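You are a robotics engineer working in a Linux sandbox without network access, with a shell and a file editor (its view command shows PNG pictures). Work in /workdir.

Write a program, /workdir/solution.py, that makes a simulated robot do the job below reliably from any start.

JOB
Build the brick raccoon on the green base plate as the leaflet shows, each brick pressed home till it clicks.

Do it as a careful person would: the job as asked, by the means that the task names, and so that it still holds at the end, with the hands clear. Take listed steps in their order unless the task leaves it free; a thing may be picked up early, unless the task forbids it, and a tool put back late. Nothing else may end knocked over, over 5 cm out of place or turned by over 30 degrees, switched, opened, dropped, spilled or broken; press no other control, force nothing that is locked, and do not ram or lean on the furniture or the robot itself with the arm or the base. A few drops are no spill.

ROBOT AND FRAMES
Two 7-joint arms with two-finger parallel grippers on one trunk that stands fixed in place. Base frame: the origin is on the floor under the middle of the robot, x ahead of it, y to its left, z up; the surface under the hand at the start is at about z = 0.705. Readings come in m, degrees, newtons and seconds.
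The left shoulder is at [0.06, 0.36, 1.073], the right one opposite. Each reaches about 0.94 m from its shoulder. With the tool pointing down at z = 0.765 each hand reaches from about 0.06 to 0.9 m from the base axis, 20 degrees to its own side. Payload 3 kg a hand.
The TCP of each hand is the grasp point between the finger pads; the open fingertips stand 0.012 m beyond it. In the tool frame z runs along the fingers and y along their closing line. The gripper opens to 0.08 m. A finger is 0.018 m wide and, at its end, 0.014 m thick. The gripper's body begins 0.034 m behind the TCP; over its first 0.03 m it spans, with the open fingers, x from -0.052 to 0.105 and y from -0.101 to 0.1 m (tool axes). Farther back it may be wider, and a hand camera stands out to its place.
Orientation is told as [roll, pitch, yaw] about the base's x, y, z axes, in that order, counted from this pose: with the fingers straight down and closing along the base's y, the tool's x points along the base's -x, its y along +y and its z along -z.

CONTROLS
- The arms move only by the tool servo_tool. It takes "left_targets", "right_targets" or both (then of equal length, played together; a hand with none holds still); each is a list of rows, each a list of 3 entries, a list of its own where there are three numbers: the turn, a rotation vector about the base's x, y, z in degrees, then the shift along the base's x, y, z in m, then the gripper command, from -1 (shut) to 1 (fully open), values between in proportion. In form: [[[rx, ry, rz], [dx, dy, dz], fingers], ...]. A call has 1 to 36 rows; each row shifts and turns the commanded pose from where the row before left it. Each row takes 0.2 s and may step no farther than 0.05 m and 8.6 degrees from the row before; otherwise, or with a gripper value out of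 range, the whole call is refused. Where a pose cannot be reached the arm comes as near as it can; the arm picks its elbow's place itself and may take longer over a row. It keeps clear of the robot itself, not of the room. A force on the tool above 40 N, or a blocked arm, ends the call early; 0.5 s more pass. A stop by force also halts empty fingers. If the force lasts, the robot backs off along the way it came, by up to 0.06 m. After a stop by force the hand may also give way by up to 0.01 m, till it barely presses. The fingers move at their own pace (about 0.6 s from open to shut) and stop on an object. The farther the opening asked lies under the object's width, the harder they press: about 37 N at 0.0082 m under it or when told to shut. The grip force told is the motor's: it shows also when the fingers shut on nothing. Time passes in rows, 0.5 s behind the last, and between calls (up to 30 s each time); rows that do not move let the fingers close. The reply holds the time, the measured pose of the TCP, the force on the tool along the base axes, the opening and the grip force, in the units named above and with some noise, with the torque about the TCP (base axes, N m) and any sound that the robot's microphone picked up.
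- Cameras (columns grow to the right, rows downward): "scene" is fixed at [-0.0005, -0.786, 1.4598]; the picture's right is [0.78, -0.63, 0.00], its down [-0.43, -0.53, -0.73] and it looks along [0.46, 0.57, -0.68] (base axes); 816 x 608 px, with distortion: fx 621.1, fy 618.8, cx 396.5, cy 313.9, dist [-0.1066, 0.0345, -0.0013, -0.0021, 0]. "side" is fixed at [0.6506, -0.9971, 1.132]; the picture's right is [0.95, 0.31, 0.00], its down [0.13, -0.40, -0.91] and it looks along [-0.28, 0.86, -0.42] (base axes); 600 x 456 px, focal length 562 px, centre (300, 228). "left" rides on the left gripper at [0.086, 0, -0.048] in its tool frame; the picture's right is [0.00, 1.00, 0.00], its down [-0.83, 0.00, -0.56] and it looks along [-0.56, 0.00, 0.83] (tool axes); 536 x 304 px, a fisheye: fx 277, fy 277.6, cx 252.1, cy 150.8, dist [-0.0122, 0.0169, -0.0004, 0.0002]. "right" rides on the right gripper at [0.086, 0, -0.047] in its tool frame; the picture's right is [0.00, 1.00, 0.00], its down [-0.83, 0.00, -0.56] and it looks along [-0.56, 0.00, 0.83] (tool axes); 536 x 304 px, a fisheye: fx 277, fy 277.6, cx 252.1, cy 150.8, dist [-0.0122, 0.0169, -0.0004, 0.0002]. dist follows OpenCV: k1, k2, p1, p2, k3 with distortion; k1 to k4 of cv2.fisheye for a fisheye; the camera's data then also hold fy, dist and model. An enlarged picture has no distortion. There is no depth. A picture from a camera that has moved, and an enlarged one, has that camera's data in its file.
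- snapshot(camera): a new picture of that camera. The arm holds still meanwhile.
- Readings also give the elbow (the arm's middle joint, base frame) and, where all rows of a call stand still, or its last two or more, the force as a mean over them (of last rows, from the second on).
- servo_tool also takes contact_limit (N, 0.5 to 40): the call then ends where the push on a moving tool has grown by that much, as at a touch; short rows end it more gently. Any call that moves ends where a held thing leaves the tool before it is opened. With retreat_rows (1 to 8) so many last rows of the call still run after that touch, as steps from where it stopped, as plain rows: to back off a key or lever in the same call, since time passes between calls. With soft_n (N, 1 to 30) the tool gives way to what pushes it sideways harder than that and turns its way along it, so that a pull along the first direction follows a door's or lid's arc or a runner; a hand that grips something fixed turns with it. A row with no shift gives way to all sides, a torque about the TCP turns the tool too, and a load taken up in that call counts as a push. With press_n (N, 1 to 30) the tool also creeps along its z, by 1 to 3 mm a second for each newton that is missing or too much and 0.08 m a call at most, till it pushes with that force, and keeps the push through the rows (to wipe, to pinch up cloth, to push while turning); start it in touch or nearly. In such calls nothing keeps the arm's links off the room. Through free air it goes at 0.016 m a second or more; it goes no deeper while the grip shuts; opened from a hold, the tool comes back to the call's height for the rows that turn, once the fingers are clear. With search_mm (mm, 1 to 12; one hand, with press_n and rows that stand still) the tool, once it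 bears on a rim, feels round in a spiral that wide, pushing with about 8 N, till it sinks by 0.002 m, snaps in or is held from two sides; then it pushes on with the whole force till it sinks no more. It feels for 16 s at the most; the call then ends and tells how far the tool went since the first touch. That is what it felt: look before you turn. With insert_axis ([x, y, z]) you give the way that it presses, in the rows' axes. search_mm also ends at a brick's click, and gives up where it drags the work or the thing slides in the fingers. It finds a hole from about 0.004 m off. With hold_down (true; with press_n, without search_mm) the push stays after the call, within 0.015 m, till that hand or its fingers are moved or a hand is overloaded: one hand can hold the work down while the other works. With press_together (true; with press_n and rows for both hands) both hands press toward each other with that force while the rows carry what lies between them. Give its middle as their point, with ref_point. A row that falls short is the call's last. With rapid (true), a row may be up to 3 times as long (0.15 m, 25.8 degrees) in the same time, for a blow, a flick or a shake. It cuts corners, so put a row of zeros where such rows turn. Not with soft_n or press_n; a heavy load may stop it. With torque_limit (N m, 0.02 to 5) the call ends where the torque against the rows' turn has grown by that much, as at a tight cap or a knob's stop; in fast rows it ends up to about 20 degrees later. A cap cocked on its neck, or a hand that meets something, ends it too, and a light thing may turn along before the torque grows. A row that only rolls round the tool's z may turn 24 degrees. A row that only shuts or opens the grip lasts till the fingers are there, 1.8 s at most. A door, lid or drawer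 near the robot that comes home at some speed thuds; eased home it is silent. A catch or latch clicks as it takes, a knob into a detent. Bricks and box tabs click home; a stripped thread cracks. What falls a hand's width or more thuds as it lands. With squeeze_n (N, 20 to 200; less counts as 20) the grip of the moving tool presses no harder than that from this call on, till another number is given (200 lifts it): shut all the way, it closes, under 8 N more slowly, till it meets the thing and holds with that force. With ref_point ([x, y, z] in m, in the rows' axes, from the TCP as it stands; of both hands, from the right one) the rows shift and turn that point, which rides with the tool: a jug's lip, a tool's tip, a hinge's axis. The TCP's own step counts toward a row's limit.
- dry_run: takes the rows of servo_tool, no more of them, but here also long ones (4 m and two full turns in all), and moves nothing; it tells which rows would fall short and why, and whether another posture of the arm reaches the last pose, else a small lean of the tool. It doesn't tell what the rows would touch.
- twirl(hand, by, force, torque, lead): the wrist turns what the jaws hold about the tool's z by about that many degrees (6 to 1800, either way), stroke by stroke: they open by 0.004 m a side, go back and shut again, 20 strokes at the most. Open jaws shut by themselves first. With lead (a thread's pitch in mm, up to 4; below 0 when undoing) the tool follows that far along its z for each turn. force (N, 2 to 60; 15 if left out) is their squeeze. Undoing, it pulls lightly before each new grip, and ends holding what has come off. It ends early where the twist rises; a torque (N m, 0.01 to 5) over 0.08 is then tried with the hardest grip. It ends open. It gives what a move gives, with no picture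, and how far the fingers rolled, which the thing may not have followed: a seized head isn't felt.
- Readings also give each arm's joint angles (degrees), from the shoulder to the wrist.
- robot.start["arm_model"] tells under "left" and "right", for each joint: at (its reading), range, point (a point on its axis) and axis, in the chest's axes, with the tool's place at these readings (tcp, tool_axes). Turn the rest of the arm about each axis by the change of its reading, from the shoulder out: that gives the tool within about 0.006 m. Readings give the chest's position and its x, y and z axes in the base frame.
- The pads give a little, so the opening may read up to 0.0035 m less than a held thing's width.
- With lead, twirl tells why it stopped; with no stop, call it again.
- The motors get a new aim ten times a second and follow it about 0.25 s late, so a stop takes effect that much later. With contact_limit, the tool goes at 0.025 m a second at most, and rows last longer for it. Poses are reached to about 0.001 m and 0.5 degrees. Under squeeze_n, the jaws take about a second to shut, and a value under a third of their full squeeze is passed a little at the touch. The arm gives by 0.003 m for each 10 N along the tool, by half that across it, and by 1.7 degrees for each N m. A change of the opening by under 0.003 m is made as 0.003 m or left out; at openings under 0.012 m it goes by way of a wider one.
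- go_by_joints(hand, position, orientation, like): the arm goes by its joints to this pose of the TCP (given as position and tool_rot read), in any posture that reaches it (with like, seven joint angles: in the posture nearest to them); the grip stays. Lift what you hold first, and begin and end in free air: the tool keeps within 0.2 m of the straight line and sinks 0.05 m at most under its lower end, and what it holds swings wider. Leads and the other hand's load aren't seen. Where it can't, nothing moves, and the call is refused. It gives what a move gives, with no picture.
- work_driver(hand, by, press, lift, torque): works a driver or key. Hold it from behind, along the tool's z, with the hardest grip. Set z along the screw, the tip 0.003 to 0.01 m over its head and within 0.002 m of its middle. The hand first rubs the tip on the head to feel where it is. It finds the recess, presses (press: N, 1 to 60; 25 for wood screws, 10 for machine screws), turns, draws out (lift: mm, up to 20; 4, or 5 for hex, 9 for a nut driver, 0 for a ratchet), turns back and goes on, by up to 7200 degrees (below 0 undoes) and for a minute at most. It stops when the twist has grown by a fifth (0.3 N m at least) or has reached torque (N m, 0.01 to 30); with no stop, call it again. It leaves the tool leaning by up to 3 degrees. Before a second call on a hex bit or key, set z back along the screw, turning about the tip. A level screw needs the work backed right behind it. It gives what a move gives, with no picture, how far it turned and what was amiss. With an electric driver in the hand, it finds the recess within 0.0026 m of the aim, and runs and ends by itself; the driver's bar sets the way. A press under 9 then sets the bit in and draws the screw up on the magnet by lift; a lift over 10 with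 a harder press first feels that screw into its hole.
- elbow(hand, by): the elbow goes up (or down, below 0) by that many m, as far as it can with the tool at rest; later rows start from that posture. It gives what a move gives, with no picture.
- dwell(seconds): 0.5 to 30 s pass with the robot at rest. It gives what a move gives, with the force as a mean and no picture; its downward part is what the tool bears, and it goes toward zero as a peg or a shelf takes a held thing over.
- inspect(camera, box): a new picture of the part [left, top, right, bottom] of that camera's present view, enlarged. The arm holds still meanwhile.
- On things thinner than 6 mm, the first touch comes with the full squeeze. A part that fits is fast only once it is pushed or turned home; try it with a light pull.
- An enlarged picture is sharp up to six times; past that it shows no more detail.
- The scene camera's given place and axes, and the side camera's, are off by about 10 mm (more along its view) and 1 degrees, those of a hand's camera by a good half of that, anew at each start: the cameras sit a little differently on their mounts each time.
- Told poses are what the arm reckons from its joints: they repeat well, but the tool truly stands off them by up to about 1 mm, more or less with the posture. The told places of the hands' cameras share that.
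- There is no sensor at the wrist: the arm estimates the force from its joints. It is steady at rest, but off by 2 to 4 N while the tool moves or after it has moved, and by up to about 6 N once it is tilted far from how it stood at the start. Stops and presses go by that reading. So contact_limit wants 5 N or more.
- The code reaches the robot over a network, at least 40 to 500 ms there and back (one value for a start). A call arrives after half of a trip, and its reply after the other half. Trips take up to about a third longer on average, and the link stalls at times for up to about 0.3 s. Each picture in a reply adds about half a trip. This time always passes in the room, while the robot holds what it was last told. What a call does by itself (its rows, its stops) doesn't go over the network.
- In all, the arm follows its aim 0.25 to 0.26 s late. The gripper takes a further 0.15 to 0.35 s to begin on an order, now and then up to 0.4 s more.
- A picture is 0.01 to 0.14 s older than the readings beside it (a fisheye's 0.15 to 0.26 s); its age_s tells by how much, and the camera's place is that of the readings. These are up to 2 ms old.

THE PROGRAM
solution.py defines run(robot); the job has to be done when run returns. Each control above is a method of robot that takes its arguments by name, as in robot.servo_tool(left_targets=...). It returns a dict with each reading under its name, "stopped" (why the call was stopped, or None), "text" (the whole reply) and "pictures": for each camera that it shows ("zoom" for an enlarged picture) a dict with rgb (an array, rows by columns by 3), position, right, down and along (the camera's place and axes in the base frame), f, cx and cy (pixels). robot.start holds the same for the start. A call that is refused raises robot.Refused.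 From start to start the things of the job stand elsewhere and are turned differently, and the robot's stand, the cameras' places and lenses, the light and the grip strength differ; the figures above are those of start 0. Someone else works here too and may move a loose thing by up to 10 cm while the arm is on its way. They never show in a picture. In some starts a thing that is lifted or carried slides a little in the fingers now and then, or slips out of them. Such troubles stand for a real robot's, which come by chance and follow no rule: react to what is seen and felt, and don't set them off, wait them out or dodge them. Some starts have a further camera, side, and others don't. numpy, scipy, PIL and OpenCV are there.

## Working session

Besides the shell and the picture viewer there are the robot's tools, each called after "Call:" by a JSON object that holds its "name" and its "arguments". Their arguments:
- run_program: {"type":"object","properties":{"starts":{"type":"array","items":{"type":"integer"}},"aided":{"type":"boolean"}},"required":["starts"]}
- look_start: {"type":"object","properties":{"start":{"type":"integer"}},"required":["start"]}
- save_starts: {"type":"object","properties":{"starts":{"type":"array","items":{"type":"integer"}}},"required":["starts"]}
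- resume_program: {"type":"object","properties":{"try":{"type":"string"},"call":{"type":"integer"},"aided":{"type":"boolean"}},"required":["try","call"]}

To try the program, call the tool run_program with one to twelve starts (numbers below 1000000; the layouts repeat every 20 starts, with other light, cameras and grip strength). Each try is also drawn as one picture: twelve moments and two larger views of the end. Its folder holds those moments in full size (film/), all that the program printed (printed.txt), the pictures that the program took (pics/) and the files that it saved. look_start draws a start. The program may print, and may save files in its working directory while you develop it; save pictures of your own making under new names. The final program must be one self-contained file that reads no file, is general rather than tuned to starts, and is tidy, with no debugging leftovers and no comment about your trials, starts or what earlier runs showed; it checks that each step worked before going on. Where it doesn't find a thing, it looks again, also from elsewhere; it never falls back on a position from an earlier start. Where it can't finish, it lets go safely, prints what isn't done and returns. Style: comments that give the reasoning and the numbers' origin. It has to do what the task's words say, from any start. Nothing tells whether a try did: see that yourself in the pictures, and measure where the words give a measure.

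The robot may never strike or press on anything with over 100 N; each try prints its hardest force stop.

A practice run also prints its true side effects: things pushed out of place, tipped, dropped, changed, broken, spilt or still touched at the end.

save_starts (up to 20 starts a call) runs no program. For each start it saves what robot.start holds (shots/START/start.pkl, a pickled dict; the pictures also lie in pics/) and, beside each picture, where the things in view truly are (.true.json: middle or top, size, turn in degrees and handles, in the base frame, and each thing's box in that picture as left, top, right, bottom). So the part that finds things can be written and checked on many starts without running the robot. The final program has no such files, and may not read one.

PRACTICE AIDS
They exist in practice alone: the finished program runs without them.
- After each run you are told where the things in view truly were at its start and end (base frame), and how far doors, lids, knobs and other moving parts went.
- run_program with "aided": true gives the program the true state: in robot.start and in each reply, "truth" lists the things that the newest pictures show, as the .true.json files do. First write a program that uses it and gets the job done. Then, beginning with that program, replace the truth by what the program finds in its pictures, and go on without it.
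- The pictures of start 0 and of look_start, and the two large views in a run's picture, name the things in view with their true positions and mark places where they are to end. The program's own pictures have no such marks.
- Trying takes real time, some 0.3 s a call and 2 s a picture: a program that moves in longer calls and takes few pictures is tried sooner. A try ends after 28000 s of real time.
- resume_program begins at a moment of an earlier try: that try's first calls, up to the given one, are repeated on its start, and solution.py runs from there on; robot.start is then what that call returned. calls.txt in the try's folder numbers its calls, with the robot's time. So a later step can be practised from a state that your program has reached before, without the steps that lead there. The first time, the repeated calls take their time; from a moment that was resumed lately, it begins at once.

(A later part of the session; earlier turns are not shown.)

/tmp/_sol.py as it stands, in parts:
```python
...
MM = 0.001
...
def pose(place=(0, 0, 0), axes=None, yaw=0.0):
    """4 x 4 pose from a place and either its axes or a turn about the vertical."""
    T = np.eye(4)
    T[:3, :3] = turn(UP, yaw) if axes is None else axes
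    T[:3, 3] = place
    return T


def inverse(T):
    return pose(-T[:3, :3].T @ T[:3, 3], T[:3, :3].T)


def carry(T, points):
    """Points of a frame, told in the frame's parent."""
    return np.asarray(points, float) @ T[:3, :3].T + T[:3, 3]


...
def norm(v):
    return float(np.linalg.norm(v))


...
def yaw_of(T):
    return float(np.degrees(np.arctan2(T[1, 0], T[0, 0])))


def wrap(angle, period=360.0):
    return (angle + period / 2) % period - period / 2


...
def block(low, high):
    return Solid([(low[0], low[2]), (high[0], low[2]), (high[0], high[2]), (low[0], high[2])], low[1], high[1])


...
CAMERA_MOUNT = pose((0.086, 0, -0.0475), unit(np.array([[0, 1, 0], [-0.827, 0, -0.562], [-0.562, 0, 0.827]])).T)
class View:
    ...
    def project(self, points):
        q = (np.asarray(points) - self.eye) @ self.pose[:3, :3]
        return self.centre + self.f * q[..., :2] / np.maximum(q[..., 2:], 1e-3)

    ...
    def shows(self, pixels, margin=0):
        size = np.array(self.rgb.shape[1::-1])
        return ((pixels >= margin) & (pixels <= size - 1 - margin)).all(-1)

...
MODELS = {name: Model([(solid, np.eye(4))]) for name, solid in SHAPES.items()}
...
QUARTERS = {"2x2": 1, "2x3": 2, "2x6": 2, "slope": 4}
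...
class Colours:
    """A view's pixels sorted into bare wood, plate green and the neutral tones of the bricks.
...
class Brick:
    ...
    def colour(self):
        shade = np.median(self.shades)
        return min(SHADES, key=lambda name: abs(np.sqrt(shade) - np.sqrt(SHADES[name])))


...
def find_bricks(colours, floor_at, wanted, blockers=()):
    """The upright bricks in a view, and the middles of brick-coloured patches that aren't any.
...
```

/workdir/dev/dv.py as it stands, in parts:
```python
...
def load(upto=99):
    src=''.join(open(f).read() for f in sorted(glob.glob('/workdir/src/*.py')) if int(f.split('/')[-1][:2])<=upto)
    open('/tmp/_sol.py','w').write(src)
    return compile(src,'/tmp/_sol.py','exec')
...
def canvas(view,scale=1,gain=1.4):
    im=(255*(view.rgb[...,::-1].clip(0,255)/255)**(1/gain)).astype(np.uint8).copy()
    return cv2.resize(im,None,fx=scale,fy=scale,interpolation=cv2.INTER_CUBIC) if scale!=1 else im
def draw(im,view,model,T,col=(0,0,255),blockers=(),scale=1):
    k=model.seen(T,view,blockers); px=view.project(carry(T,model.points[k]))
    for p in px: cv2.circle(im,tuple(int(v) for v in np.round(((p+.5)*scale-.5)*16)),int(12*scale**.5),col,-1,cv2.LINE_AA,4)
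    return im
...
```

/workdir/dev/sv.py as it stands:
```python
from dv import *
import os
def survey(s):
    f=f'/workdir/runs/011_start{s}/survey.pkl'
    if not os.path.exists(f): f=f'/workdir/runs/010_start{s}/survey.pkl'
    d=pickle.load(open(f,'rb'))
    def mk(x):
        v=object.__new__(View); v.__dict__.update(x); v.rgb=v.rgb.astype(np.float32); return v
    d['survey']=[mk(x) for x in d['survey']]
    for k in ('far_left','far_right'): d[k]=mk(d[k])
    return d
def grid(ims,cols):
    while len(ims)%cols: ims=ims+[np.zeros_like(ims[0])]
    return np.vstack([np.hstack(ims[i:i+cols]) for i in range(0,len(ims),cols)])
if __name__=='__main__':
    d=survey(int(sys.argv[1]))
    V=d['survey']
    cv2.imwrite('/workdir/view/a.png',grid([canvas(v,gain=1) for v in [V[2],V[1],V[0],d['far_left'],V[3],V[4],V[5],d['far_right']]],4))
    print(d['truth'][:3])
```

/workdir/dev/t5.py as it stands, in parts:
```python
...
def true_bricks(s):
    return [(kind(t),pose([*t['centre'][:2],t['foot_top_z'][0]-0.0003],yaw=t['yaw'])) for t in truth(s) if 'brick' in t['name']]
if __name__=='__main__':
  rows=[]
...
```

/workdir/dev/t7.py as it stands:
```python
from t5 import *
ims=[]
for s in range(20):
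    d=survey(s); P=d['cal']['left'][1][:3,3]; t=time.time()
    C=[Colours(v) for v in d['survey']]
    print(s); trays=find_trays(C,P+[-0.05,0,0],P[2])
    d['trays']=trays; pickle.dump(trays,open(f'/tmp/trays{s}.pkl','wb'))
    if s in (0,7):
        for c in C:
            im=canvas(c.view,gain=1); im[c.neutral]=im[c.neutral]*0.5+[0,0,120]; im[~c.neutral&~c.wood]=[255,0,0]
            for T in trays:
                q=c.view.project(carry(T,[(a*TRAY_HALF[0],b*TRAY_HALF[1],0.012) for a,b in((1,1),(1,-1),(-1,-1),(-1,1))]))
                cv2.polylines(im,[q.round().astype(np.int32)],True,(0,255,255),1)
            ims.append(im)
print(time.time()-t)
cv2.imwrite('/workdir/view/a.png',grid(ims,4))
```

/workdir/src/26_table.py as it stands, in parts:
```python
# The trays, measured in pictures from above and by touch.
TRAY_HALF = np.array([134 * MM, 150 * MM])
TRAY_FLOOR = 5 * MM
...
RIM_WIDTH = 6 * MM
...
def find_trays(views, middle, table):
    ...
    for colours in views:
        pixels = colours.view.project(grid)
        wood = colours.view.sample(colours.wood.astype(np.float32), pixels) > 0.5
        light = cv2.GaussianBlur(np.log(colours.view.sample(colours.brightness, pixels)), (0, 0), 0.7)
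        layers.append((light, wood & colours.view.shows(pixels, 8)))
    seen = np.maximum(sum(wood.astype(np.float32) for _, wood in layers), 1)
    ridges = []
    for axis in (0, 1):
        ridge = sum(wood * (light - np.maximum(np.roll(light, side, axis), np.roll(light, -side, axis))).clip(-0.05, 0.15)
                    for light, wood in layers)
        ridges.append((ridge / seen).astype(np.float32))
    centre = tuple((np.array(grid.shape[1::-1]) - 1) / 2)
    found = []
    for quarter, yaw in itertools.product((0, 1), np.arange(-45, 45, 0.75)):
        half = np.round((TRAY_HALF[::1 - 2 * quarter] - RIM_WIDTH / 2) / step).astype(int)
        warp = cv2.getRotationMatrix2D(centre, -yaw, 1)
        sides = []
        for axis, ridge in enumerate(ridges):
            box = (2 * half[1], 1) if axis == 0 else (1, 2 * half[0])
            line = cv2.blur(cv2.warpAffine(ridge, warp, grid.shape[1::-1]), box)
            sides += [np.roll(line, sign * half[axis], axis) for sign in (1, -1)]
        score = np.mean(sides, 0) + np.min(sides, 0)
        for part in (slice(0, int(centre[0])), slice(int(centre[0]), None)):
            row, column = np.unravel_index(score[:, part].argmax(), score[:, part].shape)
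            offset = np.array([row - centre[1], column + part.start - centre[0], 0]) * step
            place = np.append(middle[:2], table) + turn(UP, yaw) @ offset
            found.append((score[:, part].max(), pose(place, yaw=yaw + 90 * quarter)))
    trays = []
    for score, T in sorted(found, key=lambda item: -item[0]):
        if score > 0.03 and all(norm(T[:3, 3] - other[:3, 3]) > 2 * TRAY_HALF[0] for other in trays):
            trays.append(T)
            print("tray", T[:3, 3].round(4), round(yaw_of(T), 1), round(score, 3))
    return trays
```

View /workdir/view/a.png

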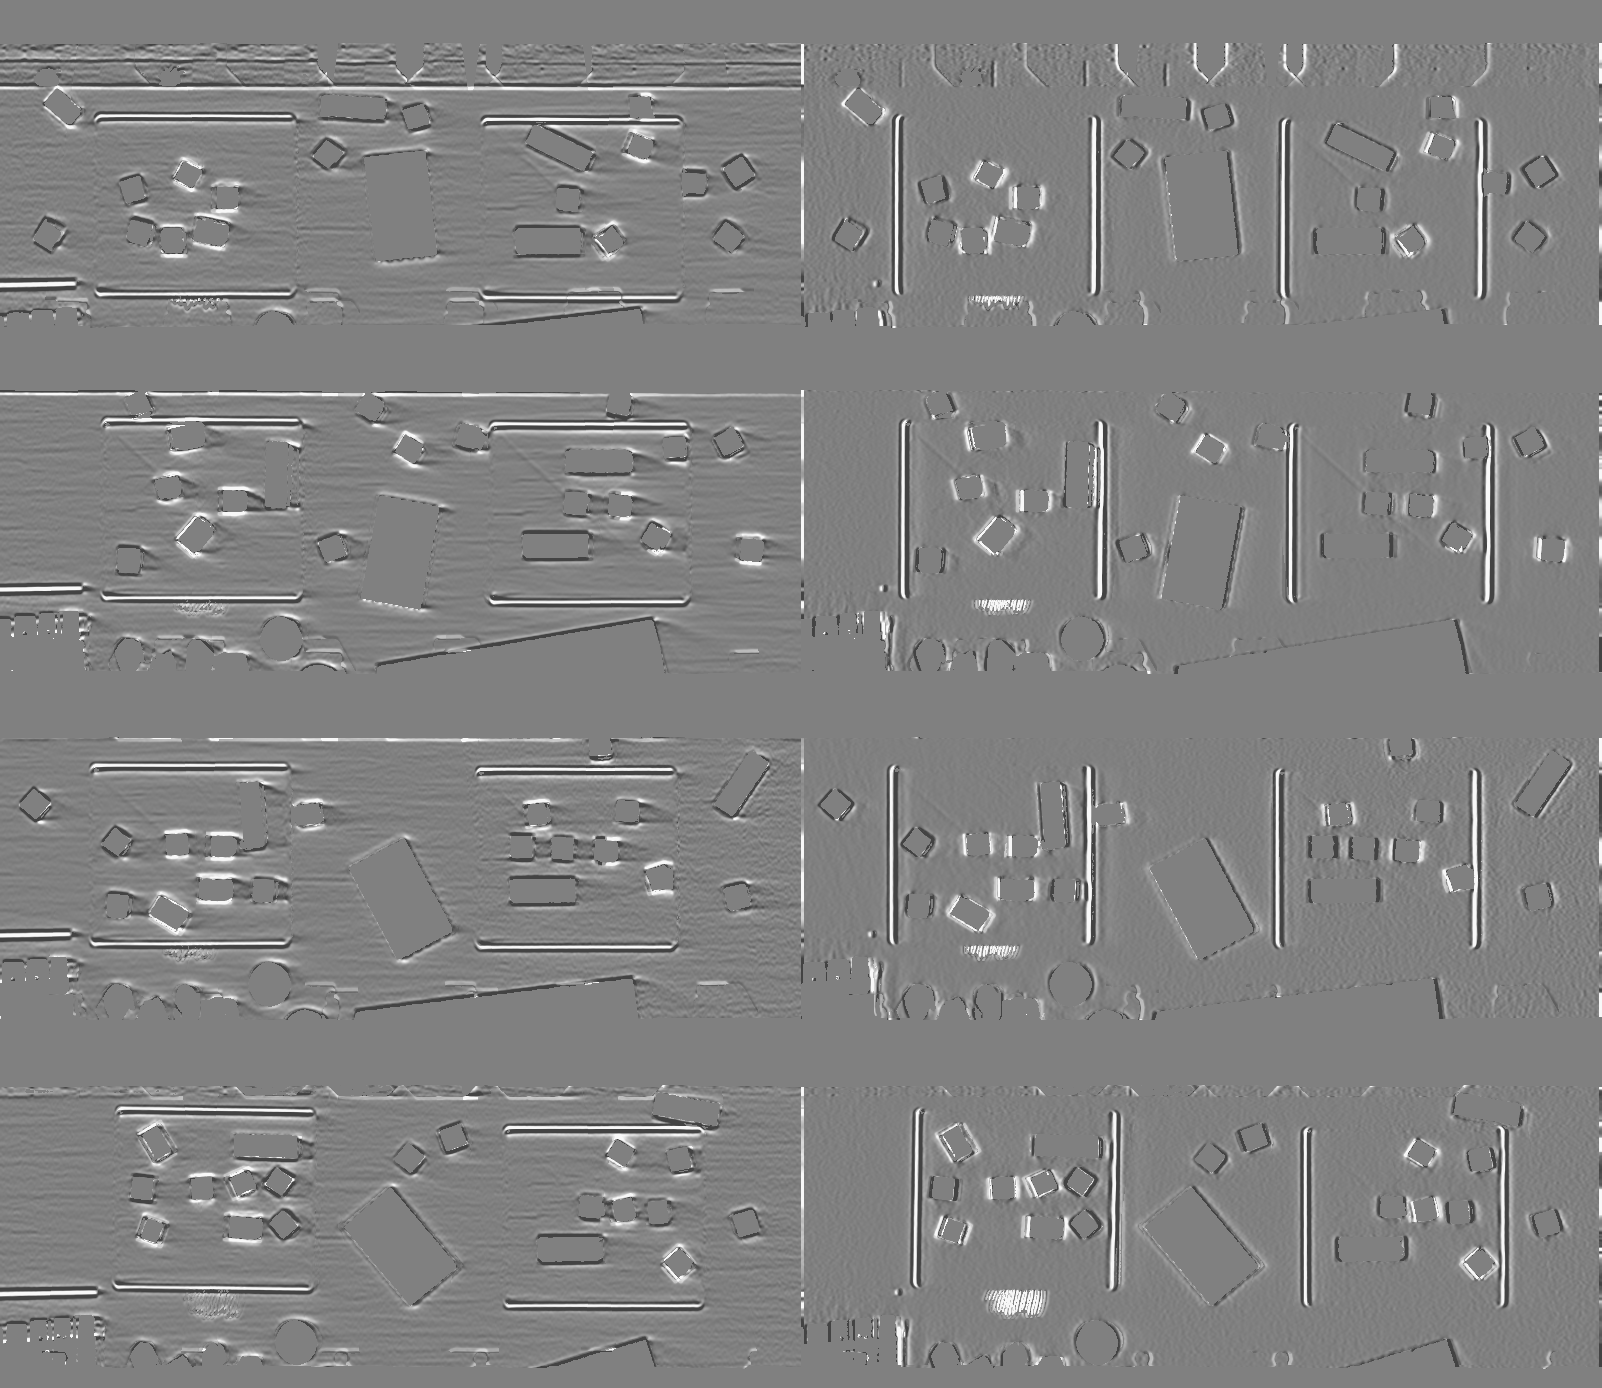

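```bash
cd /workdir && python - <<'EOF'
s=open('src/26_table.py').read()
s=s.replace("TRAY_HALF = np.array([134 * MM, 150 * MM])","TRAY_HALF = np.array([133.5 * MM, 148.5 * MM])     # to the middle of the rim")
s=s.replace("(TRAY_HALF[::1 - 2 * quarter] - RIM_WIDTH / 2) / step","TRAY_HALF[::1 - 2 * quarter] / step")
s=s.replace("np.maximum(np.roll(light, side, axis), np.roll(light, -side, axis))).clip(-0.05, 0.15)","(np.roll(light, side, axis) + np.roll(light, -side, axis)) / 2).clip(-0.2, 0.4)")
s=s.replace("score > 0.03","score > 0.2")
open('src/26_table.py','w').write(s)
EOF
cd dev; python t7.py | tr '\n' ' ' | fold -w 200
cat > t9.py <<'EOF'
from t5 import *
def floor_fn(trays,table):
    def f(p):
        return table+(TRAY_FLOOR if any((np.abs(carry(inverse(T),p)[:2])<TRAY_HALF).all() for T in trays) else 0)
    return f
def fingers(view,corr,w=0.08):
    tool=view.told@inverse(CAMERA_MOUNT)
    return [(block((-0.013,min(a,b),-0.04),(0.013,max(a,b),0.013)),tool) for a,b in ((w/2-.001,w/2+.03),(-w/2+.001,-w/2-.03))]
if __name__=='__main__':
  for s in map(int,sys.argv[1:]):
    d=survey(s); P=d['cal']['left'][1][:3,3]; trays=pickle.load(open(f'/tmp/trays{s}.pkl','rb')); B=true_bricks(s); t=time.time()
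    ims=[];bad=[];allb=[];npatch=0
    for k,v in enumerate(d['survey']):
        c=Colours(v)
        br,pa=find_bricks(c,floor_fn(trays,P[2]),lambda p:(p[...,0]<P[0]+0.11)&(p[...,0]>min(T[0,3] for T in trays)-0.2),fingers(v,None))
        im=canvas(v); npatch+=len(pa)
        for b in br:
            draw(im,v,MODELS[b.shape],b.pose)
            cv2.putText(im,f'{b.colour[0]}{b.shape} {b.quality:.2f}',tuple((v.project(b.middle)+[-30,-28]).astype(int).tolist()),0,0.45,(0,255,255),1)
            whole=v.shows(v.project(carry(b.pose,b.solid.hull)),2).all()
            if whole:
              allb.append(b)
              for (col,sh),T in B:
                if norm(T[:3,3]-b.pose[:3,3])<0.025:
                    e=norm(T[:3,3]-b.pose[:3,3]); a=wrap(yaw_of(T)-yaw_of(b.pose),90*QUARTERS[sh])
                    if (col,sh)!=(b.colour,b.shape) or e>0.003 or abs(a)>3: bad.append((k,col,sh,b.colour,b.shape,round(e*1000,1),round(a),round(b.quality,2)))
        for p in pa: cv2.circle(im,tuple(v.project(p).astype(int).tolist()),6,(255,0,255),2)
        ims.append(im)
    u=[]
    for b in allb:
        if all(norm(b.middle-o.middle)>0.02 for o in u): u.append(b)
    print(s,'n',len(u),'minq %.2f'%min(b.quality for b in allb),'patches',npatch,'t %.0f'%(time.time()-t),bad,flush=True)
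    cv2.imwrite(f'/tmp/s{s}.png',grid(ims,3))
EOF
echo; python t9.py 0 1 2 3 4 5 6 7 8 9 > /tmp/a.txt & python t9.py 10 11 12 13 14 15 16 17 18 19; wait; cat /tmp/a.txt
```

```text
0 tray [0.4945 0.2377 0.7051] 0.0 0.547 tray [ 0.49   -0.3413  0.7051] 0.0 0.51 1 tray [ 0.59   -0.2912  0.7044] 0.0 0.569 tray [0.5945 0.2893 0.7044] 0.0 0.553 2 tray [0.5447 0.2892 0.7043] 0.0 0.558
 tray [ 0.5402 -0.2913  0.7043] 0.0 0.553 3 tray [0.6443 0.2892 0.7047] 0.0 0.55 tray [ 0.6182 -0.2955  0.7047] -0.8 0.542 4 tray [0.6603 0.2743 0.7051] 0.0 0.594 tray [ 0.6393 -0.2912  0.7051] 0.0 0.
538 5 tray [ 0.4887 -0.3406  0.705 ] 0.0 0.611 tray [0.4947 0.2399 0.705 ] 0.0 0.558 6 tray [0.4942 0.2898 0.705 ] 0.0 0.576 tray [ 0.4897 -0.2907  0.705 ] 0.0 0.511 7 tray [ 0.5887 -0.192   0.7052] 0
.0 0.587 tray [0.5962 0.3885 0.7052] 0.0 0.551 8 tray [0.4956 0.3393 0.7052] 0.0 0.585 tray [ 0.4896 -0.2412  0.7052] 0.0 0.52 9 tray [ 0.6902 -0.2406  0.7054] 0.0 0.543 tray [0.6962 0.3384 0.7054] 0.
0 0.523 10 tray [0.5941 0.2891 0.7049] 0.0 0.558 tray [ 0.5881 -0.2914  0.7049] 0.0 0.534 11 tray [0.6445 0.2884 0.705 ] 0.0 0.584 tray [ 0.64   -0.2906  0.705 ] 0.0 0.519 12 tray [0.5945 0.3391 0.705
 ] 0.0 0.59 tray [ 0.5885 -0.2399  0.705 ] 0.0 0.55 13 tray [ 0.5897 -0.3419  0.7052] 0.0 0.54 tray [0.5957 0.2386 0.7052] 0.0 0.514 14 tray [ 0.6894 -0.3416  0.7044] 0.0 0.586 tray [0.6939 0.2389 0.7
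044] 0.0 0.545 15 tray [ 0.4881 -0.2405  0.7052] 0.0 0.539 tray [0.4941 0.3385 0.7052] 0.0 0.53 16 tray [ 0.6896 -0.1909  0.7047] 0.0 0.538 tray [0.6941 0.3896 0.7047] 0.0 0.501 17 tray [0.5444 0.2902
 0.7058] 0.0 0.621 tray [ 0.5399 -0.2903  0.7058] 0.0 0.56 18 tray [0.6452 0.2398 0.7051] 0.0 0.539 tray [ 0.6392 -0.3392  0.7051] 0.0 0.528 19 tray [ 0.6385 -0.2907  0.705 ] 0.0 0.522 tray [0.6445 0.
2898 0.705 ] 0.0 0.502 4.033525466918945 
10 n 18 minq 0.67 patches 4 t 24 []
11 n 19 minq 0.64 patches 1 t 19 [(4, 'grey', 'slope', 'white', 'slope', 1.0, 1, 0.77)]
12 n 19 minq 0.62 patches 7 t 20 []
13 n 21 minq 0.66 patches 24 t 28 [(0, 'grey', '2x6', 'grey', '2x3', 7.6, 0, 0.71), (0, 'white', '2x6', 'white', '2x3', 24.6, 1, 0.81)]
14 n 20 minq 0.63 patches 6 t 22 []
15 n 20 minq 0.52 patches 30 t 35 [(2, 'white', '2x2', 'white', '2x3', 8.6, 1, 0.62)]
16 n 21 minq 0.56 patches 9 t 23 []
17 n 20 minq 0.70 patches 7 t 22 []
18 n 20 minq 0.74 patches 9 t 24 []
19 n 20 minq 0.53 patches 40 t 37 []
0 n 20 minq 0.62 patches 36 t 45 []
1 n 22 minq 0.60 patches 19 t 29 [(3, 'grey', '2x6', 'grey', '2x3', 23.1, 0, 0.69), (5, 'black', '2x2', 'grey', '2x2', 1.7, 0, 0.7)]
2 n 20 minq 0.65 patches 38 t 40 [(0, 'grey', '2x2', 'white', '2x2', 0.7, 1, 0.81)]
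3 n 20 minq 0.69 patches 32 t 35 [(4, 'black', '2x3', 'grey', '2x3', 1.5, 0, 0.79)]
4 n 21 minq 0.70 patches 12 t 25 []
5 n 20 minq 0.60 patches 39 t 42 []
6 n 20 minq 0.65 patches 30 t 42 []
7 n 19 minq 0.69 patches 4 t 24 [(0, 'grey', '2x2', 'white', '2x2', 0.6, 0, 0.81)]
8 n 20 minq 0.70 patches 41 t 48 []
9 n 20 minq 0.65 patches 22 t 33 []
```

```bash
cd /workdir/dev && python -c "
import cv2,numpy as np
g=lambda s,k: cv2.imread(f'/tmp/s{s}.png')[536*(k//3):536*(k//3+1),536*(k%3):536*(k%3+1)]
L=[g(11,4),g(13,0),g(15,2),g(1,3),g(1,5),g(2,0),g(3,4),g(7,0),g(10,1),g(10,4),g(16,3),g(4,3)]
cv2.imwrite('/workdir/view/a.png',np.vstack([np.hstack(L[i:i+4]) for i in (0,4,8)]))"
```

```text
(no output)
```

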